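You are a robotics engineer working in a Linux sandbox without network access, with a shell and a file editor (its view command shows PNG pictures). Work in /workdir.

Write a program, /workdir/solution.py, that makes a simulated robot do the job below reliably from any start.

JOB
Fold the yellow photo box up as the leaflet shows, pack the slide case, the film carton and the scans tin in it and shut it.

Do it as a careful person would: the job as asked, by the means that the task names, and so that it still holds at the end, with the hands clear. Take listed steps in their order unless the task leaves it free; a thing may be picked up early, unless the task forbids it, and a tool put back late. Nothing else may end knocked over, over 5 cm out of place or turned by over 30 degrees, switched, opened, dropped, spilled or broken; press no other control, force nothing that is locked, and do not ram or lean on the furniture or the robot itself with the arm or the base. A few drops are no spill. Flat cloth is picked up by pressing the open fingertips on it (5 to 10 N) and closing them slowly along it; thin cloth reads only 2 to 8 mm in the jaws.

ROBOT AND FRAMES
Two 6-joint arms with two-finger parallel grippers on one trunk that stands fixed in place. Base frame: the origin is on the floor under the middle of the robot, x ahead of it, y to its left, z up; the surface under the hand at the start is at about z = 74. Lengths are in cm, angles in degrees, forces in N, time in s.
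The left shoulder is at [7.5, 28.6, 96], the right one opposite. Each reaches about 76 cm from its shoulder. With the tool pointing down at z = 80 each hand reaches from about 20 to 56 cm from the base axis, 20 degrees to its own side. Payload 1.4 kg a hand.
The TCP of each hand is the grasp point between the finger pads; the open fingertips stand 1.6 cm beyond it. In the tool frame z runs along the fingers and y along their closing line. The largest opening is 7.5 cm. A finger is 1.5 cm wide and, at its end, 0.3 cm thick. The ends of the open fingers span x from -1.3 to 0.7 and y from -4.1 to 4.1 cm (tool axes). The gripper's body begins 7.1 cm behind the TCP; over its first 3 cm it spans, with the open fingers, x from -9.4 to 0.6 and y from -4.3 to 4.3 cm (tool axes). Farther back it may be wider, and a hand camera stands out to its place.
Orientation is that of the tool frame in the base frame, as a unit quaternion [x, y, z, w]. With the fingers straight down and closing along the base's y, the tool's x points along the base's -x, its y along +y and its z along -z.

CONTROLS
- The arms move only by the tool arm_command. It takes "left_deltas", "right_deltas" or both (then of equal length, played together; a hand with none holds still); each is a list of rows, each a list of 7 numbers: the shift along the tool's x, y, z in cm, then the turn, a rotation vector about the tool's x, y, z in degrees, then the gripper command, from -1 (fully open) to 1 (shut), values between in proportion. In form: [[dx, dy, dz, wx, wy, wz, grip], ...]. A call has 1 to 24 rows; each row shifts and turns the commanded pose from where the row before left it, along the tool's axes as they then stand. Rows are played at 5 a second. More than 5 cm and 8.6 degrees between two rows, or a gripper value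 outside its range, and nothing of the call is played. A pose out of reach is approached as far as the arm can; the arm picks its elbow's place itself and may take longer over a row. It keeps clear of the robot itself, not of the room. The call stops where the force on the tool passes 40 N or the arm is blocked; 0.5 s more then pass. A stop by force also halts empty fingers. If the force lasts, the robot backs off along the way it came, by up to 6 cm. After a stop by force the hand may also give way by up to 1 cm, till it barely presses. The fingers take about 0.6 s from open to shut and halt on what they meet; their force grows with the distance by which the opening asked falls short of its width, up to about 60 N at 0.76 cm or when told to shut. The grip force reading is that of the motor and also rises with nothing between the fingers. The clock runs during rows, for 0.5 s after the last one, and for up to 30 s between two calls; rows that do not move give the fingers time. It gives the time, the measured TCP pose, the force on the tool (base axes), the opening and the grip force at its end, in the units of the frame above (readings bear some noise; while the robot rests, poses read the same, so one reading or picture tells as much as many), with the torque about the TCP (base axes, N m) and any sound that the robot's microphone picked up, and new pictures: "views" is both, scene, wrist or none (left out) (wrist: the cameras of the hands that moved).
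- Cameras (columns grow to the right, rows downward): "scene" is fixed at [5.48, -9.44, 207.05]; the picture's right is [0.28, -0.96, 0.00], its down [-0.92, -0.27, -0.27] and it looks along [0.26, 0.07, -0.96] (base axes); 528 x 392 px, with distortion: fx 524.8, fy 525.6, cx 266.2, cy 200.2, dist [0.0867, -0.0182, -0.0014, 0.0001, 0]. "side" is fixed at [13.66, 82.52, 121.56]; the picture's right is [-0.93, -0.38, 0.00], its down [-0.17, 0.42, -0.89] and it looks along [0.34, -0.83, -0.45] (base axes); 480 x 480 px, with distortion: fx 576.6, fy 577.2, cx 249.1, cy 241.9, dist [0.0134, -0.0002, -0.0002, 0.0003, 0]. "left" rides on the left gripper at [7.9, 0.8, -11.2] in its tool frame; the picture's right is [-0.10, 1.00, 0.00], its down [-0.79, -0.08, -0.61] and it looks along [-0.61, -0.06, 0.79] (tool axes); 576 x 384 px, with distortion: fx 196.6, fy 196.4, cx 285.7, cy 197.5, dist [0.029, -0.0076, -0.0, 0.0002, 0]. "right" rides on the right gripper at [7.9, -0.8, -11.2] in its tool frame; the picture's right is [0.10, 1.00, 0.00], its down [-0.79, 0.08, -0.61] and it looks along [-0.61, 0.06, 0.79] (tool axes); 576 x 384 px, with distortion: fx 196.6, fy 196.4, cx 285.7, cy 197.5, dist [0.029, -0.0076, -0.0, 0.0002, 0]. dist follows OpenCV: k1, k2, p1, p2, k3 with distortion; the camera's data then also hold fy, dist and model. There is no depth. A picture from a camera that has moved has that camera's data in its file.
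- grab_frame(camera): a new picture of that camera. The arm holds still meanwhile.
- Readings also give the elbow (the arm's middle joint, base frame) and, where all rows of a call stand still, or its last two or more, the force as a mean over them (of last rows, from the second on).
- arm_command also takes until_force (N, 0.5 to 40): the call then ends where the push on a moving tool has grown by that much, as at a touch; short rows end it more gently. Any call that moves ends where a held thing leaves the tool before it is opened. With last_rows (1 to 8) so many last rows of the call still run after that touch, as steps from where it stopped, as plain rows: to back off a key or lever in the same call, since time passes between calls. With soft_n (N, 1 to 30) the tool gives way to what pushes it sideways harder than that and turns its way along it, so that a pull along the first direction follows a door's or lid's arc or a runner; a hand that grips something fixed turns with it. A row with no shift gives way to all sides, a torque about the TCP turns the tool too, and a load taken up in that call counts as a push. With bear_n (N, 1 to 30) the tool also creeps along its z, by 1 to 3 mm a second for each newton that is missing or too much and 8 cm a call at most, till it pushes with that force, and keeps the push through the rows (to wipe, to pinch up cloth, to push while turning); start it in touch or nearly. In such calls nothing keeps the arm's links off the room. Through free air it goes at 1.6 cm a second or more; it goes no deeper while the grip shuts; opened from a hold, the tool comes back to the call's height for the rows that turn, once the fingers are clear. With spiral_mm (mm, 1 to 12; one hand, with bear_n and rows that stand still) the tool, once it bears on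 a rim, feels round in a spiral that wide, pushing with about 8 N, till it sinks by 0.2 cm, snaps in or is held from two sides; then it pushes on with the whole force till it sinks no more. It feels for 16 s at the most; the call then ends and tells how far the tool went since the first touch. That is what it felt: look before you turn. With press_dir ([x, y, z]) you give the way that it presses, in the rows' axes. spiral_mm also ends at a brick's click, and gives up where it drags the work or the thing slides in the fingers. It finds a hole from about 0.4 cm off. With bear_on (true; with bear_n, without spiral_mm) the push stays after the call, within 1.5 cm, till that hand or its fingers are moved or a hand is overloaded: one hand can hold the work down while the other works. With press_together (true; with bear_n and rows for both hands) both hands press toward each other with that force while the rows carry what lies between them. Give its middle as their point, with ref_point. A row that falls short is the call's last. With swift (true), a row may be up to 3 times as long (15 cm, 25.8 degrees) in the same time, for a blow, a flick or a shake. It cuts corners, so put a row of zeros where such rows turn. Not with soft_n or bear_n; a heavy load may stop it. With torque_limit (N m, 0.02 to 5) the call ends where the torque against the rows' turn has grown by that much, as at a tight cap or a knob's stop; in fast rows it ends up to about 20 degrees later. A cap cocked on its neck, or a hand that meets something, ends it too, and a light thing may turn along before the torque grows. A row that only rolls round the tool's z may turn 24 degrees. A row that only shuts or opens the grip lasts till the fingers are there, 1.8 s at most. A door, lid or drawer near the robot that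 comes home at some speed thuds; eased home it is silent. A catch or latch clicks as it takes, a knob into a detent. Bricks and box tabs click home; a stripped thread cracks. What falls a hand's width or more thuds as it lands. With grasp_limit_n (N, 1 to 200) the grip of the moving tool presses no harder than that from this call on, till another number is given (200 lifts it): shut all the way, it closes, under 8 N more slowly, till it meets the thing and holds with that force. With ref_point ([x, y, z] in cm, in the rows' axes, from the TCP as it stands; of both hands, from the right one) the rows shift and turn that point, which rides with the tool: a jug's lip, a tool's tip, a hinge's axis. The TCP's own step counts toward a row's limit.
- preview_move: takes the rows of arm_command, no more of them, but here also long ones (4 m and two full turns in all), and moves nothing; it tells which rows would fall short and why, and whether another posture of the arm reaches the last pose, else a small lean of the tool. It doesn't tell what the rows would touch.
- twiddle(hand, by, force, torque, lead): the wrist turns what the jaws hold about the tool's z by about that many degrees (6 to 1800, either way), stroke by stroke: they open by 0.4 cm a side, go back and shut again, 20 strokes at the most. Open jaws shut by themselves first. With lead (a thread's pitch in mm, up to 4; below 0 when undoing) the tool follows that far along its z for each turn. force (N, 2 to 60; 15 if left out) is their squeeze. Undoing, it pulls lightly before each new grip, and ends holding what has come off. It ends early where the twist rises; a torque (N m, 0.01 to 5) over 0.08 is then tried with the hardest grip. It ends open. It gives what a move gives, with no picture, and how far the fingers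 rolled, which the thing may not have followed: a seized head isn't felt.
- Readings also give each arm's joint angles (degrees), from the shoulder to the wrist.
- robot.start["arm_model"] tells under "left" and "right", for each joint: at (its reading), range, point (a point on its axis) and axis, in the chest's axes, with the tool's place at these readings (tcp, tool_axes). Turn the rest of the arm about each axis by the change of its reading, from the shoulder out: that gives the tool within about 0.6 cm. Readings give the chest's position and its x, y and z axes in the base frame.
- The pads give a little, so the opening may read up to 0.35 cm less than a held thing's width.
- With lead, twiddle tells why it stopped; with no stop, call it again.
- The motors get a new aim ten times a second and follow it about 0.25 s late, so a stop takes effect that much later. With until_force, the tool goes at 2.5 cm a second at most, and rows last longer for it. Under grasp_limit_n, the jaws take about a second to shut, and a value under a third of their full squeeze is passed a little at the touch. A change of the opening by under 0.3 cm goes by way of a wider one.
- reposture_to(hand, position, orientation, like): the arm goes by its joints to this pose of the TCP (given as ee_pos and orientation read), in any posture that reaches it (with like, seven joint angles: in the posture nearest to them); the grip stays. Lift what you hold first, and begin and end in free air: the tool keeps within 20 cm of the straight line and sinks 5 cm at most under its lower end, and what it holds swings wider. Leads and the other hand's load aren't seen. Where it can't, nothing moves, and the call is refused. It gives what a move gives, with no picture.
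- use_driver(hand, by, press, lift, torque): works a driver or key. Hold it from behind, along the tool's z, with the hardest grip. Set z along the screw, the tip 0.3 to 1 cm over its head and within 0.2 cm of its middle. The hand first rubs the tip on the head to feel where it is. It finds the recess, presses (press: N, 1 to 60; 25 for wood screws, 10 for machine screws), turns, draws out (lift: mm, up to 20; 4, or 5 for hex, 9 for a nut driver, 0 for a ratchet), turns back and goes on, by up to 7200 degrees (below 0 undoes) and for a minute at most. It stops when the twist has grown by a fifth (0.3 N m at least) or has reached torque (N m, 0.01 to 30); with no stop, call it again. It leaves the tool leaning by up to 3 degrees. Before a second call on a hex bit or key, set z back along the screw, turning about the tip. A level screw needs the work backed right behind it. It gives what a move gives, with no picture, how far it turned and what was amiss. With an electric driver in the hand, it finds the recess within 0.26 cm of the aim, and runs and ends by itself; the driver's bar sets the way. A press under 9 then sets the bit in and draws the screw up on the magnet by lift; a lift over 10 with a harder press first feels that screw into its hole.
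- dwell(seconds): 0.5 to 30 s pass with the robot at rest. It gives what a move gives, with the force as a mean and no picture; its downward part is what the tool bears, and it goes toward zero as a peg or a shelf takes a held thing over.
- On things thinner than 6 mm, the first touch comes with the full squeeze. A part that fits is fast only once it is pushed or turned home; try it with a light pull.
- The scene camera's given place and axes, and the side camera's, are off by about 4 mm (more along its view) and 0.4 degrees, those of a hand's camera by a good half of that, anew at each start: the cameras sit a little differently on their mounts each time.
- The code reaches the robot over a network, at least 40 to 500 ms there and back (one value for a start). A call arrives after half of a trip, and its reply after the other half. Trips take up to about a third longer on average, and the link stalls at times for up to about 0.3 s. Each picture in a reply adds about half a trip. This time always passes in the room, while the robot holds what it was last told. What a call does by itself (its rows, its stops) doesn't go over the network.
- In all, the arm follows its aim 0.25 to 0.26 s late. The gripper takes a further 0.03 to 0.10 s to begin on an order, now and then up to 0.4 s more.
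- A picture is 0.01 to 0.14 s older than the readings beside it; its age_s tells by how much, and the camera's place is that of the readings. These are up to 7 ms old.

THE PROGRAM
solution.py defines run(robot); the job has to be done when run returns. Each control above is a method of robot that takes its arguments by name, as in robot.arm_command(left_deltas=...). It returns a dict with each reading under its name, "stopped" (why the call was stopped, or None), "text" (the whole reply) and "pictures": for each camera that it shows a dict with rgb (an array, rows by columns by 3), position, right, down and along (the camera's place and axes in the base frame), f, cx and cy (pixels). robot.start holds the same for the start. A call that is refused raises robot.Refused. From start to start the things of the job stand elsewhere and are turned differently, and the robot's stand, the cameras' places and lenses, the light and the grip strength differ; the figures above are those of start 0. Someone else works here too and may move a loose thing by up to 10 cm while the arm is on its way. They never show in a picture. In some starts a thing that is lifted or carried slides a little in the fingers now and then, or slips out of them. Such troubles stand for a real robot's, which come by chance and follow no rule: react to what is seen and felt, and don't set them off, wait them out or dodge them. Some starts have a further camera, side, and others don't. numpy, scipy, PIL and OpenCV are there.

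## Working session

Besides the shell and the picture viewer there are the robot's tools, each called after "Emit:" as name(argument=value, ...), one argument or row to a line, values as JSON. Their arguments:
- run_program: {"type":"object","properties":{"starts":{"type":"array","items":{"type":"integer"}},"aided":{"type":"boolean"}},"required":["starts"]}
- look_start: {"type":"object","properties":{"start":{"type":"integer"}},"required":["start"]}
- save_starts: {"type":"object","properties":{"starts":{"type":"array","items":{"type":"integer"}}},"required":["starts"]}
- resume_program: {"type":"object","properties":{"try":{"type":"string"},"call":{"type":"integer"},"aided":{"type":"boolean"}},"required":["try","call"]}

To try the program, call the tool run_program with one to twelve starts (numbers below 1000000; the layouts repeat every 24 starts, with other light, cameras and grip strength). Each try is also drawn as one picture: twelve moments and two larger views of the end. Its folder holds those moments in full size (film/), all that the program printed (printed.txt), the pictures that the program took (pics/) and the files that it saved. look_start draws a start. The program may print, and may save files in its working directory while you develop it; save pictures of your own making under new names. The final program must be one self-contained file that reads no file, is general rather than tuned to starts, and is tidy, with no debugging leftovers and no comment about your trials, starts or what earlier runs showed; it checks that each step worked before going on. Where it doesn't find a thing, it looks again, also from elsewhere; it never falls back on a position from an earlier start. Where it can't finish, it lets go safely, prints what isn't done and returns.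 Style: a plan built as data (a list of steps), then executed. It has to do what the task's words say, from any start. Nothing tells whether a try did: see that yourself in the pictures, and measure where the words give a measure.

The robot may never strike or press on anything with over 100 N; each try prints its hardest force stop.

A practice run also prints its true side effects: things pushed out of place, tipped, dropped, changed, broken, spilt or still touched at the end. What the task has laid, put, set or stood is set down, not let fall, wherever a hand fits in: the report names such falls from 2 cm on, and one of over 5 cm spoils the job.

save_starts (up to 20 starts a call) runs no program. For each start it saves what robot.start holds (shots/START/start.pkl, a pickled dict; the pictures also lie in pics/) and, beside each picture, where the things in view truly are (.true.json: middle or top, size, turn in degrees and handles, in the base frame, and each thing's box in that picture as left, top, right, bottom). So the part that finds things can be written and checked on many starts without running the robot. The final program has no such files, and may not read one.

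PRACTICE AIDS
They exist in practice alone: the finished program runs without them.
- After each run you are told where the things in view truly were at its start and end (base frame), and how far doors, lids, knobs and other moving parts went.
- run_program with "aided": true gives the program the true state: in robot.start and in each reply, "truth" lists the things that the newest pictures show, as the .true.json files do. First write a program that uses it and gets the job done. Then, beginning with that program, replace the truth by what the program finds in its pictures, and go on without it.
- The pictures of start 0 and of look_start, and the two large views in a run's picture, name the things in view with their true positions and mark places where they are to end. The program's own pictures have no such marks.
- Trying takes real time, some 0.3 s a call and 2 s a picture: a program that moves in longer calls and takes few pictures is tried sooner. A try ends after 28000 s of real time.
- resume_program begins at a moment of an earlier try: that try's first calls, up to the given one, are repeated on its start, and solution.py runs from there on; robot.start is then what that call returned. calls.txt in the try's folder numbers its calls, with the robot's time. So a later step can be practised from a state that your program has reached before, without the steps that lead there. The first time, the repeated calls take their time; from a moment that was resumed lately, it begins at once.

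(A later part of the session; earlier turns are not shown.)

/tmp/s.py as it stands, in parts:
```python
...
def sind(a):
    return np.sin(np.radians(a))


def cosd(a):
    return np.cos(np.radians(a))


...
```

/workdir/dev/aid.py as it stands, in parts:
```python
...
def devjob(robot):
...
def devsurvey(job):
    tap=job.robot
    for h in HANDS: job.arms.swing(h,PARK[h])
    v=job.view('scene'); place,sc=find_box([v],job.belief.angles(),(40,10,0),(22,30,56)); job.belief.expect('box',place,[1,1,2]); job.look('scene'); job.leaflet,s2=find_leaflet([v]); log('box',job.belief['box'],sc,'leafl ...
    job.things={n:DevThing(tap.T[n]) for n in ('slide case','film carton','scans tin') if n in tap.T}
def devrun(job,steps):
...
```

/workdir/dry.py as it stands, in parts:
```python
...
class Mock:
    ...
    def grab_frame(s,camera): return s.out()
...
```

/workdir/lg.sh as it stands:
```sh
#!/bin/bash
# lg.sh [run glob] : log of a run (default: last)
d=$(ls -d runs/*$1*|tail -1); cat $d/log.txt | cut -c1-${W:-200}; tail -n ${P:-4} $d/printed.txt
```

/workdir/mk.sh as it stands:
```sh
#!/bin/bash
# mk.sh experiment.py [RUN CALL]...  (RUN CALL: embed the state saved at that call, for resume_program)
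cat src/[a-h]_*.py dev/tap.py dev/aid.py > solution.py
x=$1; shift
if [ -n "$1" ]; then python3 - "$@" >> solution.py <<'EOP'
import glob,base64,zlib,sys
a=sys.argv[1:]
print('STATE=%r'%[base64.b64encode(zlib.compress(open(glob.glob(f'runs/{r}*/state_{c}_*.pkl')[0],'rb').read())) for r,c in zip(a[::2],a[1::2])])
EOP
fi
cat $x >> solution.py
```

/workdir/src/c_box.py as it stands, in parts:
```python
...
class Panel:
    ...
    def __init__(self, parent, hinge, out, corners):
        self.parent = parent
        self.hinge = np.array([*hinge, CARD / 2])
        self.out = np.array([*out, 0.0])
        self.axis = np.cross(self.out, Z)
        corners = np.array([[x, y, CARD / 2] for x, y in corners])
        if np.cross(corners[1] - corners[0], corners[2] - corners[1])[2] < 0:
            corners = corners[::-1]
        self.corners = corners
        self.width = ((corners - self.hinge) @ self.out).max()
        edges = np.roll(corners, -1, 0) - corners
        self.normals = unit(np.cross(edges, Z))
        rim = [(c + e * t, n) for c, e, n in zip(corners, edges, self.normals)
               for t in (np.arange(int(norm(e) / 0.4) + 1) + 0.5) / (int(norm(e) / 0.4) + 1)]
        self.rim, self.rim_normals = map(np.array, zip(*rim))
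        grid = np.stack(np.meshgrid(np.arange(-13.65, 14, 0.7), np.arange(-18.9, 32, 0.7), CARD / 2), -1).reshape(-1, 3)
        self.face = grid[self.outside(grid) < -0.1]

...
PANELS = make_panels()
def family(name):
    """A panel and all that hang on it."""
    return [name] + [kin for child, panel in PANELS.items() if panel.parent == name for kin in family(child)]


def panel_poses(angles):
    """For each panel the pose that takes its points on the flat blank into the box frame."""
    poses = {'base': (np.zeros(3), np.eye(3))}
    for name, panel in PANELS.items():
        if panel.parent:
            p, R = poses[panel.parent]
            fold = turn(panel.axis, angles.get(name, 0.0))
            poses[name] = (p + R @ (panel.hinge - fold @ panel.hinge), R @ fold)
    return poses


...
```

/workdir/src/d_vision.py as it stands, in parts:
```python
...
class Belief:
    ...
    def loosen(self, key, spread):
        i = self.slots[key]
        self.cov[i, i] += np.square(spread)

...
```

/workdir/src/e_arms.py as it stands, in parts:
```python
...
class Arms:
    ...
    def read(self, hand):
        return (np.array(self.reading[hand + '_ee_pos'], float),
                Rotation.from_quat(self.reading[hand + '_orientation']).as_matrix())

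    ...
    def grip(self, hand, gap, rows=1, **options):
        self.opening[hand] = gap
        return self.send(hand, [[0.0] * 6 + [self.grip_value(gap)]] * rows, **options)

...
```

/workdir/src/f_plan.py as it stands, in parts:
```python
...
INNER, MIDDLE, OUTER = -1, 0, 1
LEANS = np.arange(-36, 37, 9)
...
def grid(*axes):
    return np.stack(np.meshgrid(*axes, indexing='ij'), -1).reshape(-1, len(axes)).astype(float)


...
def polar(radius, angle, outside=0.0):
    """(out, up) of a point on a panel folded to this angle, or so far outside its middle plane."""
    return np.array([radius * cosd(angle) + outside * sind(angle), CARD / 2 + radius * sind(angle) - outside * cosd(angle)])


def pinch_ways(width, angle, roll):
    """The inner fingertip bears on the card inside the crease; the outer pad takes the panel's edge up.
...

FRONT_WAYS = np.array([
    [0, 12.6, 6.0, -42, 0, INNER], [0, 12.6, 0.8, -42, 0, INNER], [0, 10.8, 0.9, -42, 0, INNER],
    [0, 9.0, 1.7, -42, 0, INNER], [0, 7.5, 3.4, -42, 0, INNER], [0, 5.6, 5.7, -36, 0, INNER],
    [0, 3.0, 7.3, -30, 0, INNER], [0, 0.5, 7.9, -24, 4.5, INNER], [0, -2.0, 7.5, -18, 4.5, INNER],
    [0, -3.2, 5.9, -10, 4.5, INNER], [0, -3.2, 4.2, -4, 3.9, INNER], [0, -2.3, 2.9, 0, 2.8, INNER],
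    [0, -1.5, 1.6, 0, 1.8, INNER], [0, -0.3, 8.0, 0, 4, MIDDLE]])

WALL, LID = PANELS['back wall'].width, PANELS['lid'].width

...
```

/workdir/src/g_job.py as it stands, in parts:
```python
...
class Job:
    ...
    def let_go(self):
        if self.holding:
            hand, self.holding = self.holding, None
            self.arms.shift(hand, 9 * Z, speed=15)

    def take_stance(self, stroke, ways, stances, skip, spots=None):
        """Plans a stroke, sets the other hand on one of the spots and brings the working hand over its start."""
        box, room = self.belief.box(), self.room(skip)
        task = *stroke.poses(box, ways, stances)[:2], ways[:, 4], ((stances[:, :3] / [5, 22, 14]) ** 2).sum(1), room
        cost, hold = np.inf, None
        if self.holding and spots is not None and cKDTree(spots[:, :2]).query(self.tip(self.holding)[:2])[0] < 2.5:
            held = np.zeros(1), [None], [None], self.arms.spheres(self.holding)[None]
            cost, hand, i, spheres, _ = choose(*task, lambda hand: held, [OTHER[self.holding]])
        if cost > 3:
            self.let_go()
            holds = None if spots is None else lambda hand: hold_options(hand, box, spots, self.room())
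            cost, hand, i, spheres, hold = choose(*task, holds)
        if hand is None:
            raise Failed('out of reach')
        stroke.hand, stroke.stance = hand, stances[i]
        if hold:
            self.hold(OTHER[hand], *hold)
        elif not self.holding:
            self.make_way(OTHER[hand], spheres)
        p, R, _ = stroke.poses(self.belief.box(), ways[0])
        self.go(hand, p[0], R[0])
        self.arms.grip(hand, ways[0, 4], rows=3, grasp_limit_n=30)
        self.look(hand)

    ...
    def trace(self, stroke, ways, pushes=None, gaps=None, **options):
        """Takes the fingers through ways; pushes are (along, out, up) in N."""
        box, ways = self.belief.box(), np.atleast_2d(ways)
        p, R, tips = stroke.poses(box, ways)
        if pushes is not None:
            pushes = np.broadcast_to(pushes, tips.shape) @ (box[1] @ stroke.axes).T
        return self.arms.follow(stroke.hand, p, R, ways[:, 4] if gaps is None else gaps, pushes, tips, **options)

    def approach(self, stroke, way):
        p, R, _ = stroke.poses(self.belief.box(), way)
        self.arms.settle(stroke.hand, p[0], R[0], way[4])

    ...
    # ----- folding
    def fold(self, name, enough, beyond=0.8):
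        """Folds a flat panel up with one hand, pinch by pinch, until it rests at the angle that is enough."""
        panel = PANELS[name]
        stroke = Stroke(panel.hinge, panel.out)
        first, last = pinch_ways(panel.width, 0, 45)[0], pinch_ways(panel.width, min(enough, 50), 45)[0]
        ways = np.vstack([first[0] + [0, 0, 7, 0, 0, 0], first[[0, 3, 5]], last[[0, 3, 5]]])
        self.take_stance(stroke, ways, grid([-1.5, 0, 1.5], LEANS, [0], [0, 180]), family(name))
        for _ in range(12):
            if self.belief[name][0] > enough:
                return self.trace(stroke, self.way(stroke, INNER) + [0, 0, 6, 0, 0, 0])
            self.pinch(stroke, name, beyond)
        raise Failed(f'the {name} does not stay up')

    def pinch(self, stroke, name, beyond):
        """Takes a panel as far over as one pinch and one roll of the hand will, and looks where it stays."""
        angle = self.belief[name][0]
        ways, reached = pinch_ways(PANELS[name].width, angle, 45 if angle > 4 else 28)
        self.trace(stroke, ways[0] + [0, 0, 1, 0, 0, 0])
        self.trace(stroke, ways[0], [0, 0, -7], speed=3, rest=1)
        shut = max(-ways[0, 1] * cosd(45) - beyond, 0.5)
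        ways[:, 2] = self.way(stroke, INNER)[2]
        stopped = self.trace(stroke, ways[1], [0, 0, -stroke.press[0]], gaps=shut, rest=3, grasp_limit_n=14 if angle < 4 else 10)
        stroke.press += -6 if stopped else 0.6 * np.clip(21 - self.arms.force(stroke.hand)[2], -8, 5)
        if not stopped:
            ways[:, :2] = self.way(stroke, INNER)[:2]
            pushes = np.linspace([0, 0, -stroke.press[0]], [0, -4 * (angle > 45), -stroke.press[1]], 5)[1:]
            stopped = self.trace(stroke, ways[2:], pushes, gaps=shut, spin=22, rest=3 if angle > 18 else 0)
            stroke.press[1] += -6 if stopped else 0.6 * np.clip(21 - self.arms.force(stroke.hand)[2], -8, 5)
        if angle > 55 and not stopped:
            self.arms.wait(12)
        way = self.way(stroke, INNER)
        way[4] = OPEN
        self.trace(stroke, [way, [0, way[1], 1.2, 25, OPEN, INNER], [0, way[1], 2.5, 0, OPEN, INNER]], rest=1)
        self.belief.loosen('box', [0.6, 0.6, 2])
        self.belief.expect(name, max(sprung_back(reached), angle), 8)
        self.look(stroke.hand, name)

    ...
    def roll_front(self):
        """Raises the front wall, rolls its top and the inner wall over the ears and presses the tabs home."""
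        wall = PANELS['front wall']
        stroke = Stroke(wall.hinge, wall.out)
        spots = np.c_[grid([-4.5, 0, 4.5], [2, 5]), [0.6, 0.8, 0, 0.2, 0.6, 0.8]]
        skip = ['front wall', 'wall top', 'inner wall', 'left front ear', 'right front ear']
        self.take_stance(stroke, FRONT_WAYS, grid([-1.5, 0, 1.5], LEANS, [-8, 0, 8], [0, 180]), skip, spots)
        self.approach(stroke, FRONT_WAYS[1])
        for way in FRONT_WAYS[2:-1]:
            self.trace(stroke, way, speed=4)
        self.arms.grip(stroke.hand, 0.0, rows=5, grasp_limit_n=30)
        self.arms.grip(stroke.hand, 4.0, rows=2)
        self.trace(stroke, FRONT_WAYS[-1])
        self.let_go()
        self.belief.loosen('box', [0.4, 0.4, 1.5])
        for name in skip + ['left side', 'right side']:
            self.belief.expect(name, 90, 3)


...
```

View /workdir/runs/036_start69/film.png

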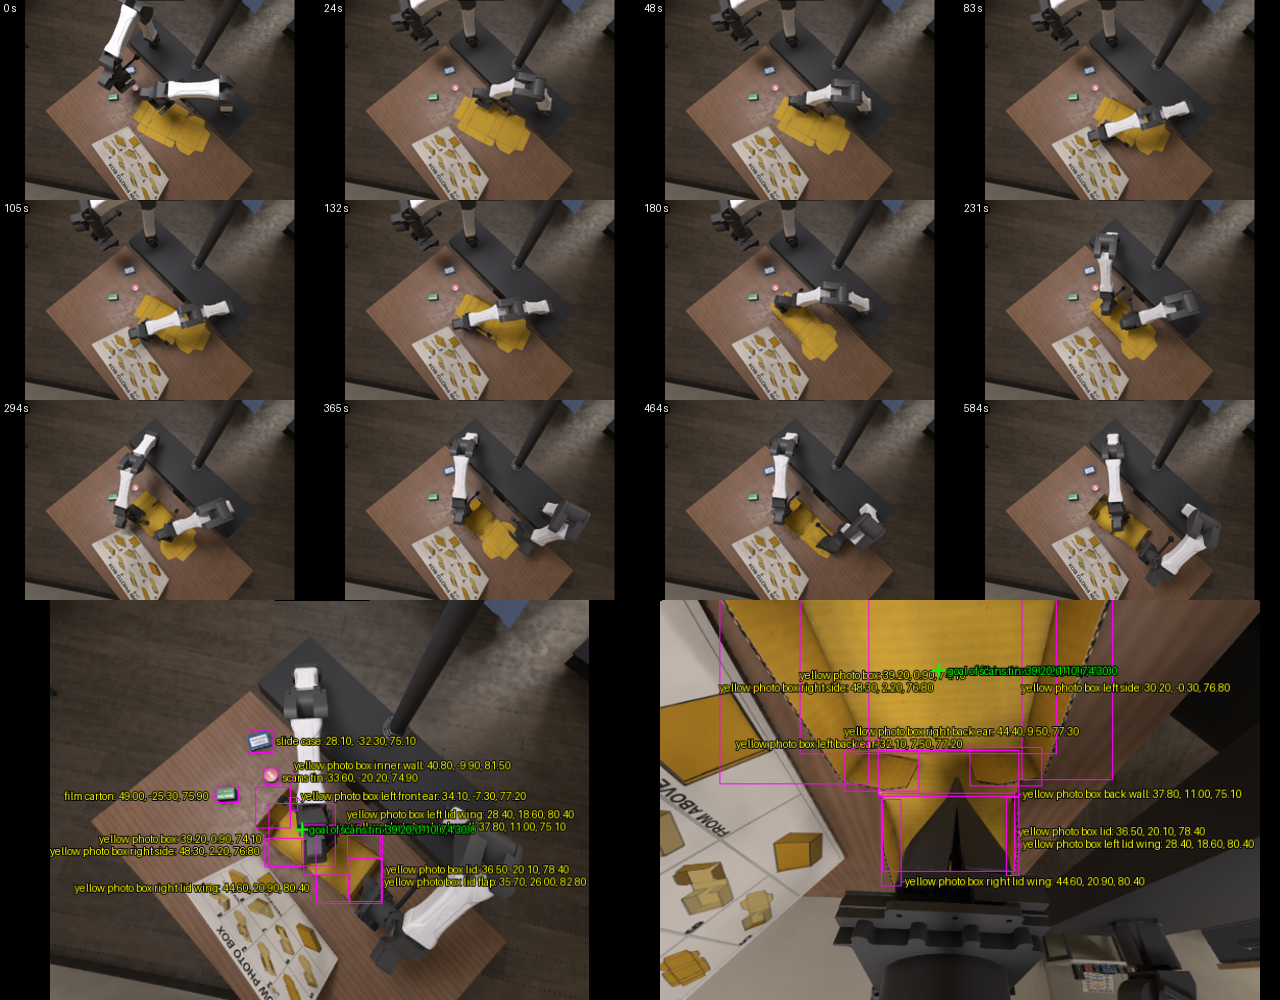

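```bash
cd /workdir
python3 - <<'EOF'
s=open('src/f_plan.py').read()
a=s.index('FRONT_WAYS ='); b=s.index('WALL, LID =')
s=s[:a]+'''def front_ways():
    """The inner fingertip hooks the inner wall near its edge and rolls the three front panels over the ears.

    Gives the ways and the pushes that the creases need along them.
    """
    ways, pushes = [[0, 13.0, 6.0, -42, 0, INNER], [0, 13.0, 0.8, -42, 0, INNER]], [[0, 0, 0]] * 2
    # front wall, wall top, inner wall, fingertip's distance from the inner wall's crease, roll, gap
    for wall, top, inner, touch, roll, gap in (
            (0, 22, 0, 3.6, -42, 0), (1, 35, 3, 3.6, -42, 0), (5, 46, 7, 3.7, -42, 0), (16, 51, 10, 3.8, -42, 1), (35, 54, 12, 3.8, -40, 3.5),
            (55, 57, 15, 3.8, -35, 6), (72, 61, 20, 3.7, -28, 6), (83, 66, 26, 3.6, -18, 6), (88, 72, 38, 3.5, -8, 5.6),
            (90, 78, 55, 3.5, -4, 4.5), (90, 84, 72, 3.6, 0, 3.2), (90, 88, 85, 3.7, 0, 2.2)):
        angle = wall + top + inner
        edge = polar(5.32, wall) + polar(0.67, wall + top) + polar(5.09, angle) - 2 * polar(0, 0)
        lying = max(angle, 105 + roll)
        tip = edge + polar(touch - 5.09, lying, np.interp(angle, [130, 200], [0.45, 0.15])) - polar(0, 0)
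        ways.append([0, *tip, roll, gap, INNER])
        pushes.append([0, -3 * sind(lying), 3 * cosd(lying) * (lying > 90)])
    return np.array(ways), np.array(pushes)


'''+s[b:]
open('src/f_plan.py','w').write(s)
s=open('src/c_box.py').read()
s=s.replace("        self.width = ((corners - self.hinge) @ self.out).max()\n","")
s=s.replace('''def panel_poses(angles):''','''def span(name):
    """How far from its hinge a panel ends, with all that hang on it."""
    return max(((PANELS[kin].corners - PANELS[name].hinge) @ PANELS[name].out).max() for kin in family(name))


def panel_poses(angles):''')
open('src/c_box.py','w').write(s)
s=open('src/f_plan.py').read()
s=s.replace("WALL, LID = PANELS['back wall'].width, PANELS['lid'].width","WALL, LID = 5.3, 14.25")
open('src/f_plan.py','w').write(s)
s=open('src/g_job.py').read()
s=s.replace("pinch_ways(panel.width,","pinch_ways(span(name),").replace("pinch_ways(PANELS[name].width,","pinch_ways(span(name),")
a=s.index("        self.take_stance(stroke, FRONT_WAYS"); b=s.index("        self.let_go()\n        self.belief.loosen('box', [0.4, 0.4, 1.5])")
s=s[:a]+'''        ways, pushes = front_ways()
        self.take_stance(stroke, ways, grid([-1.5, 0, 1.5], LEANS, [-8, 0, 8], [0, 180]), skip, spots)
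        self.approach(stroke, ways[1])
        for way, push in zip(ways[2:], pushes[2:]):
            self.trace(stroke, way, push, speed=4)
        self.arms.grip(stroke.hand, 0.0, rows=5, grasp_limit_n=30)
        self.arms.grip(stroke.hand, 4.0, rows=2)
        self.trace(stroke, [0, -0.3, 8.0, 0, 4, MIDDLE])
'''+s[b:]
open('src/g_job.py','w').write(s)
EOF
cat > dev/x2.py <<'EOF'
def run(robot):
    tap,job=devjob(robot); devsurvey(job)
    devrun(job,[('fold','left side',79),('fold','right side',79),('carry',(38,5,0)),('fold','wall top',14),('tuck','left back ear'),('tuck','right back ear'),('tuck','left front ear'),('tuck','right front ear'),('roll_front',)])
    tap.grab_frame(camera='right'); tap.grab_frame(camera='scene')
EOF
./mk.sh dev/x2.py && python3 dry.py 21 30; python3 - <<'EOF'
import glob
for f in sorted(glob.glob('src/[a-h]_*.py')): exec(open(f).read())
np.set_printoptions(suppress=True,precision=1)
print(np.c_[front_ways()][:,[1,2,3,4,7,8]])
EOF
```

```text
== fold left side 79 t= 0.0
  plan 0.2/0.0s left [  0.   9.   0. 180.] None
== fold right side 79 t= 31.900000000000006
  plan 0.0/0.0s left [0. 0. 0. 0.] None
== carry (38, 5, 0) t= 63.79999999999999
== fold wall top 14 t= 71.49999999999999
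  plan 0.0/0.1s 0.2/0.0s 0.8/0.0s left [  1.5  18.    0.  180. ] None
== tuck left back ear t= 83.59999999999997
  plan 0.6/0.7s left [ 0. 14.  0. 15.] [0.1 -4.9 0.1]
== tuck right back ear t= 96.29999999999997
  plan 1.8/0.0s left [  0. -14.   0. 225.] [0.1 -4.9 0.1]
== tuck left front ear t= 105.09999999999997
  plan 1.0/1.3s right [  0. -14.   0. 150.] [0.2 4.9 0.1]
== tuck right front ear t= 122.59999999999995
  plan 7.7/0.0s 1.8/0.2s right [  0.  14.  -6. -15.] [0.2 9.9 0.2]
== roll_front t= 139.89999999999998
  plan 2.3/0.5s right [ -1.5   9.    0.  180. ] [-4.3 1.9 0.2]
dry ok
[[ 13.    6.  -42.    0.    0.    0. ]
 [ 13.    0.8 -42.    0.    0.    0. ]
 [ 10.4   0.8 -42.    0.   -2.7   0. ]
 [  9.5   2.3 -42.    0.   -2.7   0. ]
 [  8.2   4.  -42.    0.   -2.7   0. ]
 [  6.7   5.8 -42.    1.   -2.9   0. ]
 [  4.1   7.7 -40.    3.5  -2.9  -0.6]
 [  0.9   8.4 -35.    6.   -2.4  -1.8]
 [ -2.    7.7 -28.    6.   -1.4  -2.7]
 [ -3.5   6.3 -18.    6.   -0.3  -3. ]
 [ -3.8   4.8  -8.    5.6   0.9  -2.9]
 [ -3.3   3.3  -4.    4.5   2.   -2.2]
 [ -2.3   2.3   0.    3.2   2.7  -1.2]
 [ -1.3   1.8   0.    2.2   3.   -0.4]]
```

```bash
cd /workdir && python3 - <<'EOF'
s=open('src/g_job.py').read()
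s=s.replace("            if self.belief[name][0] > enough:","            if self.rise(name) > enough:")
s=s.replace("        angle = self.belief[name][0]\n","        angle = self.rise(name)\n")
s=s.replace('''    def fold(self, name''','''    def rise(self, name):
        """The angle of a panel; the narrow wall top counts as one with the inner wall."""
        return self.belief[name][0] + (name == 'wall top') * self.belief['inner wall'][0]

    def fold(self, name''')
open('src/g_job.py','w').write(s)
EOF
./mk.sh dev/x2.py && python3 dry.py 21 1
```

```text
  plan 2.3/0.8s right [ -1.5   9.    0.  180. ] [-4.3 1.9 0.2]
dry ok
```

Emit:
run_program(
  starts=[21,45,69],
  aided=true,
)

```text
start 21: the program ran to its end; ended at 343 s after 186 calls; force stops 3, the hardest at 51 N; side effects: lab box inner is still touched; picture: runs/037_start21/film.png
truly, at the start (base frame, cm): yellow photo box middle [35.6, 9.2, 74.1], turned 19.0 degrees; slide case middle [28.1, -32.3, 75.1], turned -27.0 degrees; yellow photo box inside top [35.5, 9.4, 74.3], turned 19.0 degrees; film carton middle [49.0, -25.3, 75.9], turned -38.0 degrees; scans tin middle [33.6, -20.2, 74.9], turned 90.0 degrees; yellow photo box left side middle [24.9, 5.6, 74.1], turned to -0.0 degrees (shut 90.0, open 0.0); yellow photo box left front ear middle [28.2, -4.1, 74.1], turned to -0.0 degrees (shut 90.0, open 0.0); yellow photo box front wall middle [38.9, -0.5, 74.1], turned to -0.0 degrees (shut 90.0, open 0.0); yellow photo box left back ear middle [21.6, 15.3, 74.1], turned to 0.0 degrees (shut 90.0, open 0.0); yellow photo box wall top middle [39.9, -3.3, 74.1], turned to -0.0 degrees (shut 90.0, open 0.0); yellow photo box inner wall middle [40.9, -6.1,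 74.1], turned to -0.0 degrees (shut 90.0, open 0.0); yellow photo box back wall middle [32.2, 19.0, 74.1], turned to -0.0 degrees (shut 90.0, open 0.0); yellow photo box right side middle [46.3, 12.9, 74.1], turned to -0.0 degrees (shut 90.0, open 0.0); yellow photo box right front ear middle [49.6, 3.2, 74.1], turned to -0.0 degrees (shut 90.0, open 0.0); yellow photo box left lid wing middle [19.3, 25.3, 74.1], turned to 0.0 degrees (shut 90.0, open 0.0); yellow photo box lid middle [29.1, 28.3, 74.1], turned to 0.0 degrees (shut 90.0, open 0.0)
truly, at the end (base frame, cm): yellow photo box middle [38.0, 5.2, 74.1], turned 1.0 degrees; slide case middle [28.1, -32.3, 75.1], turned -27.0 degrees; yellow photo box inside top [38.0, 5.3, 74.3], turned 1.0 degrees; film carton middle [49.0, -25.3, 75.9], turned -38.0 degrees; scans tin middle [33.6, -20.2, 74.9], turned 90.0 degrees; yellow photo box inner wall middle [38.1, 0.7, 80.9], turned to 45.3 degrees (shut 90.0, open 0.0); yellow photo box wall top middle [38.1, -1.9, 79.8], turned to 21.2 degrees (shut 90.0, open 0.0); yellow photo box front wall middle [38.1, -2.3, 76.8], turned to 94.6 degrees (shut 90.0, open 0.0); yellow photo box right front ear middle [46.0, -0.7, 77.8], turned to 118.5 degrees (shut 90.0, open 0.0); yellow photo box left back ear middle [30.9, 12.5, 77.8], turned to 87.5 degrees (shut 90.0, open 0.0); yellow photo box left front ear middle [30.8, -1.0, 77.6], turned to 115.5 degrees (shut 90.0, open 0.0); yellow photo box right back ear middle [45.6, 12.6, 78.0], turned to 89.2 degrees (shut 90.0, open 0.0); yellow photo box back wall middle [37.9, 15.5, 74.2], turned to 0.0 degrees (shut 90.0, open 0.0); yellow photo box right side middle [48.1, 5.3, 76.4], turned to 57.1 degrees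 (shut 90.0, open 0.0); yellow photo box left side middle [28.3, 5.1, 76.6], turned to 66.1 degrees (shut 90.0, open 0.0); yellow photo box lid middle [37.8, 25.3, 74.2], turned to -0.1 degrees (shut 90.0, open 0.0)
truly, parts that move: yellow photo box left side turns from 90 (shut) to 0 (open) degrees: -0 at the start, -0 to 145.6 on the way, 66.1 at the end; yellow photo box left front ear turns from 90 (shut) to 0 (open) degrees: -0 at the start, -26.1 to 164.8 on the way, 115.5 at the end; yellow photo box front wall turns from 90 (shut) to 0 (open) degrees: -0 at the start, -0.2 to 108 on the way, 94.6 at the end; yellow photo box left back ear turns from 90 (shut) to 0 (open) degrees: 0 at the start, -26 to 170.8 on the way, 87.5 at the end; yellow photo box wall top turns from 90 (shut) to 0 (open) degrees: -0 at the start, -0.3 to 28.3 on the way, 21.2 at the end; yellow photo box inner wall turns from 90 (shut) to 0 (open) degrees: -0 at the start, -0 to 54.2 on the way, 45.3 at the end; yellow photo box back wall turns from 90 (shut) to 0 (open) degrees: -0 at the start, -0.6 to 0.2 on the way, 0 at the end; yellow photo box right side turns from 90 (shut) to 0 (open) degrees: -0 at the start, -0 to 146.9 on the way, 57.1 at the end

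start 45: the program ran to its end; ended at 358 s after 185 calls; force stops 1, the hardest at 40 N; side effects: none; picture: runs/037_start45/film.png
truly, at the start (base frame, cm): yellow photo box middle [35.6, 9.2, 74.1], turned 19.0 degrees; slide case middle [28.1, -32.3, 75.1], turned -27.0 degrees; yellow photo box inside top [35.5, 9.4, 74.3], turned 19.0 degrees; film carton middle [49.0, -25.3, 75.9], turned -38.0 degrees; scans tin middle [33.6, -20.2, 74.9], turned 90.0 degrees; yellow photo box left side middle [24.9, 5.6, 74.1], turned to -0.0 degrees (shut 90.0, open 0.0); yellow photo box left back ear middle [21.6, 15.3, 74.1], turned to 0.0 degrees (shut 90.0, open 0.0); yellow photo box left front ear middle [28.2, -4.1, 74.1], turned to -0.0 degrees (shut 90.0, open 0.0); yellow photo box back wall middle [32.2, 19.0, 74.1], turned to -0.0 degrees (shut 90.0, open 0.0); yellow photo box front wall middle [38.9, -0.5, 74.1], turned to -0.0 degrees (shut 90.0, open 0.0); yellow photo box inner wall middle [40.9, -6.1, 74.1], turned to -0.0 degrees (shut 90.0, open 0.0); yellow photo box wall top middle [39.9, -3.3, 74.1], turned to -0.0 degrees (shut 90.0, open 0.0); yellow photo box left lid wing middle [19.3, 25.3, 74.1], turned to 0.0 degrees (shut 90.0, open 0.0); yellow photo box right side middle [46.3, 12.9, 74.1], turned to -0.0 degrees (shut 90.0, open 0.0); yellow photo box lid middle [29.1, 28.3, 74.1], turned to 0.0 degrees (shut 90.0, open 0.0); yellow photo box right back ear middle [43.0, 22.6, 74.1], turned to 0.0 degrees (shut 90.0, open 0.0)
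truly, at the end (base frame, cm): yellow photo box middle [38.0, 3.9, 74.1], turned -4.0 degrees; slide case middle [28.1, -32.3, 75.1], turned -27.0 degrees; yellow photo box inside top [38.0, 4.1, 74.3], turned -4.0 degrees; film carton middle [49.0, -25.3, 75.9], turned -38.0 degrees; scans tin middle [33.6, -20.2, 74.9], turned 90.0 degrees; yellow photo box inner wall middle [37.4, -5.6, 80.8], turned to 68.0 degrees (shut 90.0, open 0.0); yellow photo box wall top middle [37.2, -7.3, 78.6], turned to 14.3 degrees (shut 90.0, open 0.0); yellow photo box front wall middle [37.4, -5.4, 76.2], turned to 50.4 degrees (shut 90.0, open 0.0); yellow photo box right front ear middle [43.4, -4.1, 77.0], turned to 84.3 degrees (shut 90.0, open 0.0); yellow photo box left side middle [29.1, 4.5, 76.8], turned to 85.0 degrees (shut 90.0, open 0.0); yellow photo box left back ear middle [32.5, 11.7, 77.0], turned to 87.7 degrees (shut 90.0, open 0.0); yellow photo box left front ear middle [31.5, -3.1, 77.0], turned to 88.3 degrees (shut 90.0, open 0.0); yellow photo box right side middle [46.8, 3.3, 76.8], turned to 86.5 degrees (shut 90.0, open 0.0); yellow photo box back wall middle [38.7, 14.2, 74.2], turned to 0.1 degrees (shut 90.0, open 0.0); yellow photo box right back ear middle [44.4, 10.9, 77.0], turned to 87.6 degrees (shut 90.0, open 0.0); yellow photo box lid middle [39.3, 24.0, 74.2], turned to -0.1 degrees (shut 90.0, open 0.0)
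truly, parts that move: yellow photo box left side turns from 90 (shut) to 0 (open) degrees: -0 at the start, -0 to 142.1 on the way, 85 at the end; yellow photo box left back ear turns from 90 (shut) to 0 (open) degrees: 0 at the start, -16.4 to 169.8 on the way, 87.7 at the end; yellow photo box left front ear turns from 90 (shut) to 0 (open) degrees: -0 at the start, -16.4 to 172 on the way, 88.3 at the end; yellow photo box back wall turns from 90 (shut) to 0 (open) degrees: -0 at the start, -0.4 to 0.2 on the way, 0.1 at the end; yellow photo box front wall turns from 90 (shut) to 0 (open) degrees: -0 at the start, -0.2 to 91.8 on the way, 50.4 at the end; yellow photo box inner wall turns from 90 (shut) to 0 (open) degrees: -0 at the start, -0.1 to 119.7 on the way, 68 at the end; yellow photo box wall top turns from 90 (shut) to 0 (open) degrees: -0 at the start, -0.1 to 33 on the way, 14.3 at the end; yellow photo box left lid wing turns from 90 (shut) to 0 (open) degrees: 0 at the start, 0 to 0.1 on the way, 0.1 at the end

start 69: the program ran to its end; ended at 343 s after 183 calls; force stops 4, the hardest at 50 N; side effects: lab box inner is still touched; picture: runs/037_start69/film.png
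truly, at the start (base frame, cm): yellow photo box middle [35.6, 9.2, 74.1], turned 19.0 degrees; slide case middle [28.1, -32.3, 75.1], turned -27.0 degrees; yellow photo box inside top [35.5, 9.4, 74.3], turned 19.0 degrees; film carton middle [49.0, -25.3, 75.9], turned -38.0 degrees; scans tin middle [33.6, -20.2, 74.9], turned 90.0 degrees; yellow photo box left side middle [24.9, 5.6, 74.1], turned to -0.0 degrees (shut 90.0, open 0.0); yellow photo box left front ear middle [28.2, -4.1, 74.1], turned to -0.0 degrees (shut 90.0, open 0.0); yellow photo box front wall middle [38.9, -0.5, 74.1], turned to -0.0 degrees (shut 90.0, open 0.0); yellow photo box wall top middle [39.9, -3.3, 74.1], turned to -0.0 degrees (shut 90.0, open 0.0); yellow photo box left back ear middle [21.6, 15.3, 74.1], turned to 0.0 degrees (shut 90.0, open 0.0); yellow photo box inner wall middle [40.9, -6.1, 74.1], turned to -0.0 degrees (shut 90.0, open 0.0); yellow photo box back wall middle [32.2, 19.0, 74.1], turned to -0.0 degrees (shut 90.0, open 0.0); yellow photo box right side middle [46.3, 12.9, 74.1], turned to -0.0 degrees (shut 90.0, open 0.0); yellow photo box right front ear middle [49.6, 3.2, 74.1], turned to -0.0 degrees (shut 90.0, open 0.0); yellow photo box left lid wing middle [19.3, 25.3, 74.1], turned to 0.0 degrees (shut 90.0, open 0.0); yellow photo box right back ear middle [43.0, 22.6, 74.1], turned to 0.0 degrees (shut 90.0, open 0.0)
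truly, at the end (base frame, cm): yellow photo box middle [37.6, 4.6, 74.1], turned 0.0 degrees; slide case middle [28.1, -32.3, 75.1], turned -27.0 degrees; yellow photo box inside top [37.6, 4.8, 74.3], turned 0.0 degrees; film carton middle [49.0, -25.3, 75.9], turned -38.0 degrees; scans tin middle [33.6, -20.2, 74.9], turned 90.0 degrees; yellow photo box inner wall middle [37.6, -2.4, 80.1], turned to 82.1 degrees (shut 90.0, open 0.0); yellow photo box wall top middle [37.6, -5.0, 79.4], turned to 21.4 degrees (shut 90.0, open 0.0); yellow photo box front wall middle [37.6, -4.1, 76.6], turned to 68.3 degrees (shut 90.0, open 0.0); yellow photo box right front ear middle [43.4, -2.9, 76.9], turned to 87.4 degrees (shut 90.0, open 0.0); yellow photo box left front ear middle [31.6, -2.8, 77.1], turned to 88.3 degrees (shut 90.0, open 0.0); yellow photo box left side middle [28.7, 4.6, 76.8], turned to 84.0 degrees (shut 90.0, open 0.0); yellow photo box left back ear middle [31.7, 12.1, 77.1], turned to 86.9 degrees (shut 90.0, open 0.0); yellow photo box right side middle [46.4, 4.5, 76.8], turned to 87.5 degrees (shut 90.0, open 0.0); yellow photo box back wall middle [37.7, 14.9, 74.2], turned to 0.0 degrees (shut 90.0, open 0.0); yellow photo box right back ear middle [43.6, 12.5, 76.9], turned to 77.4 degrees (shut 90.0, open 0.0); yellow photo box lid middle [37.8, 24.7, 74.2], turned to -0.0 degrees (shut 90.0, open 0.0)
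truly, parts that move: yellow photo box left side turns from 90 (shut) to 0 (open) degrees: -0 at the start, -0 to 140.2 on the way, 84 at the end; yellow photo box left front ear turns from 90 (shut) to 0 (open) degrees: -0 at the start, -11.5 to 172 on the way, 88.3 at the end; yellow photo box front wall turns from 90 (shut) to 0 (open) degrees: -0 at the start, -0.2 to 92.8 on the way, 68.3 at the end; yellow photo box wall top turns from 90 (shut) to 0 (open) degrees: -0 at the start, -0.6 to 38 on the way, 21.4 at the end; yellow photo box left back ear turns from 90 (shut) to 0 (open) degrees: 0 at the start, -11.4 to 169.3 on the way, 86.9 at the end; yellow photo box inner wall turns from 90 (shut) to 0 (open) degrees: -0 at the start, -0.1 to 119.8 on the way, 82.1 at the end; yellow photo box back wall turns from 90 (shut) to 0 (open) degrees: -0 at the start, -0.3 to 0.2 on the way, 0 at the end; yellow photo box right side turns from 90 (shut) to 0 (open) degrees: -0 at the start, -0 to 146.9 on the way, 87.5 at the end
```

```bash
cd /workdir; for s in 21 45 69; do ./lg.sh 037_start$s | awk '/== fold wall/{f=1} /== tuck/{f=0} /== roll_f/{f=1} f' | grep -E "WT=|IW=|FW=|==|!|rror|Failed" | cut -c1-130; done
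```

```text
== fold wall top 14 t= 145.0
76 l a-0.1 I[0.7 0.7] O[5.9 0.5] r-2 F[0.7 0.3 3.3] g5.2 4N !stopped in row 7 (left hand): the force on the tool passed its limit 
77 l a-0.0 I[0.7 2.3] O[8.2 2.3] r-0 F[3.5 -5.1 0.5] g7.5 IW=0 B=38.0,5.4,-1
81 l a0.3 I[0.4 0.5] O[5.9 0.3] r-2 F[2.4 -2.0 11.9] g5.5 9N IW=1 B=38.0,5.2,-1
82 l a0.5 I[0.3 0.5] O[5.0 2.9] r26 F[-1.0 0.1 14.7] g5.2 10N WT=11 IW=20
83 l a0.2 I[0.2 2.4] O[7.7 2.3] r-0 F[2.8 -4.3 1.0] g7.5 WT=0 IW=4
87 l a0.5 I[0.1 0.5] O[6.0 0.3] r-2 F[-1.0 1.8 16.5] g5.8 10N IW=3 B=38.0,5.0,-1
88 l a0.7 I[-0.1 0.2] O[4.6 2.6] r26 F[-1.3 0.8 18.9] g5.3 16N WT=11 IW=24 B=38.0,5.1,-1
89 l a0.1 I[-0.1 2.4] O[7.4 2.4] r-0 F[2.9 -5.6 0.7] g7.5 WT=1 IW=6
94 l a0.6 I[-0.5 0.1] O[3.2 3.6] r43 F[-1.9 6.6 17.2] g5.0 10N WT=7 IW=51 B=38.0,5.2,-1
95 l a0.1 I[-0.5 2.3] O[7.0 2.3] r-0 F[2.0 -3.9 0.7] g7.5 WT=0 IW=22 B=37.9,5.6,0
== roll_front t= 303.9
169 r a0.3 I[10.1 1.0] O[10.1 1.0] r-43 F[1.0 3.4 0.9] g0.0 26N WT=1 IW=24
170 r a0.3 I[9.3 2.4] O[9.3 2.4] r-43 F[-1.0 3.3 -2.0] g0.0 26N FW=3 WT=5 IW=32 B=38.0,5.1,0
171 r a0.3 I[8.0 4.0] O[8.0 4.0] r-43 F[0.3 3.6 -2.3] g0.0 26N FW=8 WT=9 IW=41
172 r a0.2 I[6.5 5.8] O[7.3 5.1] r-42 F[-0.5 2.3 -2.7] g1.0 FW=22 WT=11 IW=43
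173 r a0.2 I[3.8 7.8] O[6.5 5.5] r-41 F[-1.3 1.9 -1.1] g3.5 FW=45 IW=44
174 r a0.2 I[0.5 8.7] O[5.3 5.2] r-36 F[3.4 1.9 2.9] g6.0 LS=86 LFE=87 FW=70 WT=9 IW=41
175 r a0.1 I[-2.5 8.1] O[2.7 5.2] r-30 F[3.7 1.2 4.4] g6.0 RS=43 LFE=90 RFE=105 FW=90 WT=10 IW=42
176 r a0.2 I[-3.6 6.6] O[2.1 4.6] r-19 F[2.8 3.7 8.6] g6.0 LS=85 RS=53 LFE=116 RFE=125 FW=92 WT=25 IW=54
177 r a0.3 I[-4.3 5.9] O[1.7 4.9] r-10 F[1.5 5.4 22.2] g6.1 LS=75 RS=58 LFE=131 RFE=137 FW=99 WT=26
178 r a0.6 I[-4.0 5.1] O[0.4 4.6] r-7 F[-0.4 2.9 31.2] g4.5 LS=76 RS=59 LFE=132 RFE=139 FW=98 WT=27 IW=53
179 r a0.2 I[-4.2 5.9] O[-0.4 5.5] r-6 F[-1.3 2.4 16.6] g3.8 !stopped in row 2 (right hand): the force on the tool passed its limi
180 r a0.3 I[-3.9 5.9] O[0.4 5.5] r-6 F[1.7 5.9 15.0] g4.3 !stopped in row 6 (right hand): the force on the tool passed its limit 
181 r a0.2 I[-2.6 5.7] O[-2.6 5.7] r-7 F[1.3 1.1 11.5] g0.0 45N LS=65 RS=61 LFE=150 RFE=142 FW=108 WT=26 IW=40 B=38.0,5.2,1
182 r a0.1 I[-5.9 6.5] O[-2.0 5.7] r-11 F[-1.0 -3.3 15.3] g4.0 LS=63 RS=59 LFE=143 RFE=138 FW=107 WT=25 IW=38
183 r a0.1 I[-3.8 7.4] O[0.2 7.1] r-3 F[-1.9 -2.8 1.7] g4.0 LS=66 RS=57 LFE=119 RFE=121 FW=96 WT=22 IW=45
184 l [0.21 4.79 9.22] F[-0.2 0.8 -1.3] g0.0 LFE=116 RFE=118 FW=95 WT=21
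== fold wall top 14 t= 161.4
82 l a0.2 I[0.5 0.2] O[6.1 0.0] r-2 F[0.3 0.1 16.0] g5.7 10N WT=1 B=38.0,4.8,0
83 l a0.4 I[0.1 -0.0] O[4.8 2.3] r26 F[-1.4 1.1 18.3] g5.3 16N WT=11 IW=20
84 l a-0.1 I[0.2 2.6] O[7.7 2.6] r-0 F[3.4 -4.2 0.2] g7.5 WT=0 IW=4 B=38.0,4.9,0
88 l a0.3 I[0.1 0.2] O[5.9 0.0] r-1 F[-1.2 2.6 19.3] g5.8 10N WT=1 B=38.0,4.7,0
89 l a0.5 I[-0.6 -0.1] O[4.5 2.4] r25 F[-1.2 1.4 20.5] g5.7 8N WT=14 IW=23
90 l a-0.1 I[-0.5 2.5] O[7.0 2.5] r0 F[2.4 -4.7 0.7] g7.5 WT=1 IW=6
95 l a0.5 I[-1.0 -0.4] O[3.0 3.3] r42 F[-1.3 2.0 21.4] g5.4 3N WT=11 IW=50 B=37.9,4.6,0
96 l a-0.1 I[-0.8 2.6] O[6.7 2.6] r0 F[2.4 -4.0 0.4] g7.5 WT=1 IW=21 B=37.9,5.1,0
== roll_front t= 317.6
169 r a0.0 I[9.3 2.4] O[9.3 2.4] r-43 F[-0.7 2.4 -1.4] g0.0 45N FW=2 WT=5 IW=30
170 r a0.1 I[7.8 4.2] O[7.8 4.2] r-43 F[-0.2 1.7 -0.8] g0.0 44N FW=8 WT=10 IW=40 B=37.9,4.4,-3
171 r a0.1 I[6.5 5.8] O[7.2 5.2] r-42 F[-1.0 2.7 -2.1] g0.9 RS=84 RFE=67 FW=20 WT=12 IW=43
172 r a0.1 I[3.8 7.8] O[6.5 5.5] r-41 F[-0.7 2.9 -1.1] g3.5 RS=78 RFE=74 FW=40 WT=13 IW=46
173 r a0.1 I[0.5 8.7] O[5.3 5.1] r-37 F[-0.1 1.8 2.3] g6.0 RFE=82 FW=64 IW=47
174 r a-0.0 I[-2.6 8.2] O[2.7 5.1] r-30 F[2.4 1.0 4.7] g6.0 RFE=88 FW=85 IW=48
175 r a-0.1 I[-3.9 6.6] O[1.8 4.6] r-19 F[1.0 0.2 4.5] g6.0 LFE=102 RFE=98 FW=92 WT=17 IW=66
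176 r a0.0 I[-3.9 5.5] O[1.6 4.7] r-9 F[0.4 5.1 18.2] g5.6 RS=79 LFE=96 RFE=94 FW=91 WT=11 IW=88
177 r a0.1 I[-3.7 4.5] O[1.2 4.0] r-5 F[0.3 3.6 23.7] g4.9 RS=81 LFE=92 RFE=91 WT=14 IW=101
178 r a0.2 I[-3.2 3.7] O[0.1 3.6] r-2 F[0.6 -0.8 27.1] g3.3 14N LS=83 RS=82 LFE=91 FW=90 WT=18 IW=106
179 r a0.1 I[-2.4 3.3] O[0.4 3.2] r-2 F[1.0 -2.1 27.9] g2.8 26N LS=84 RS=84 LFE=90 RFE=90 WT=22 IW=115
180 r a-0.0 I[-2.0 3.0] O[0.3 2.9] r-2 F[1.0 -2.1 22.9] g2.3 24N LS=85 RS=85 WT=32 IW=117
181 r a-0.2 I[-2.5 2.1] O[1.5 2.0] r-1 F[2.5 -2.0 4.8] g4.0 LS=86 RS=86 WT=33 IW=120
182 r a0.0 I[-2.2 7.9] O[1.8 7.9] r0 F[-1.0 -0.8 -2.3] g4.0 LS=85 LFE=88 RFE=84 FW=50 WT=14 IW=68 B=38.0,3.9,-4
== fold wall top 14 t= 161.0
86 l a0.1 I[0.8 0.7] O[5.8 0.5] r-2 F[-1.3 0.7 18.3] g4.9 9N WT=-1 IW=1 B=37.6,5.0,0
88 l a-0.1 I[1.3 2.5] O[8.7 2.5] r-0 F[3.0 -4.9 -0.1] g7.5 WT=0 B=37.5,4.7,0
92 l a0.4 I[0.4 0.6] O[6.0 0.4] r-2 F[-1.3 1.4 17.6] g5.6 14N WT=1 IW=0 B=37.5,4.4,0
93 l a0.6 I[-0.2 0.3] O[4.6 2.6] r26 F[-2.1 1.5 20.5] g5.2 13N WT=11 IW=21
94 l a-0.2 I[-0.2 2.7] O[7.3 2.7] r-0 F[3.3 -5.2 0.0] g7.5 WT=0 IW=4 B=37.5,4.5,0
98 l a0.1 I[-0.0 0.5] O[5.8 0.4] r-2 F[-0.8 1.8 21.1] g5.8 9N WT=1 IW=5 B=37.5,4.2,1
105 l a0.4 I[-1.2 -0.2] O[2.5 3.1] r41 F[-2.5 6.0 21.3] g5.1 10N WT=7 IW=48 B=37.2,4.8,1
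106 l a-0.1 I[-1.2 2.6] O[6.3 2.6] r0 F[3.0 -4.8 0.5] g7.5 WT=0 IW=20 B=37.3,4.8,1
== roll_front t= 302.2
166 r a0.2 I[10.2 1.0] O[10.2 1.0] r-43 F[0.5 2.9 -0.6] g0.0 45N WT=1 IW=21
167 r a0.0 I[9.3 2.4] O[9.3 2.4] r-43 F[-0.0 2.9 -1.9] g0.0 44N FW=2 WT=5 IW=32
168 r a0.1 I[8.0 4.2] O[8.0 4.2] r-43 F[-0.5 2.2 -1.6] g0.0 44N FW=9 WT=9 IW=39
169 r a0.1 I[6.6 5.7] O[7.3 5.1] r-42 F[-0.0 4.1 -2.0] g0.9 FW=21 WT=11 IW=42
170 r a0.1 I[3.7 7.9] O[6.4 5.6] r-41 F[0.5 3.5 -0.6] g3.5 RS=84 RFE=81 FW=46 IW=43
171 r a0.1 I[0.4 8.9] O[5.2 5.3] r-36 F[2.1 2.1 1.4] g6.0 RS=83 RFE=86 FW=73 WT=9 IW=38 B=37.6,4.6,0
172 r a0.0 I[-2.2 8.0] O[3.1 5.0] r-29 F[2.7 2.9 4.3] g6.0 LFE=91 RFE=91 FW=91 WT=11 IW=42
173 r a0.0 I[-3.4 6.4] O[2.3 4.6] r-18 F[1.4 3.9 4.8] g6.0 RS=82 LFE=108 RFE=113 FW=93 WT=38 IW=49
174 r a0.1 I[-3.6 5.8] O[2.0 5.0] r-8 F[-1.1 6.7 25.3] g5.6 LS=82 WT=36 IW=58
175 r a0.4 I[-3.3 5.1] O[1.3 4.7] r-5 F[0.8 6.1 32.4] g4.5 RS=83 IW=59
176 r a-0.0 I[-3.4 5.9] O[-0.1 5.5] r-6 F[-1.9 1.2 16.0] g3.4 8N !stopped in row 2 (right hand): the force on the tool passed its 
177 r a0.1 I[-3.3 5.7] O[0.6 5.4] r-5 F[1.5 5.2 15.0] g3.9 !stopped in row 6 (right hand): the force on the tool passed its limit 
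178 r a0.1 I[-1.2 5.3] O[-0.1 5.2] r-3 F[-2.3 2.1 12.5] g1.1 28N LS=86 RS=88 LFE=91 RFE=90 FW=90 WT=30 IW=120
179 r a0.2 I[-3.2 5.1] O[0.8 4.8] r-4 F[-0.3 0.8 2.0] g4.0 LS=85 LFE=89 RFE=89 FW=84 WT=23 IW=96
180 r a0.2 I[-2.3 7.0] O[1.7 7.0] r0 F[-1.0 -0.1 0.0] g4.0 LS=84 LFE=88 RFE=88 FW=70 WT=21 IW=82
181 l [-4.73 1.79 9.47] F[-0.3 0.1 -1.4] g0.0 RFE=87 FW=68
```

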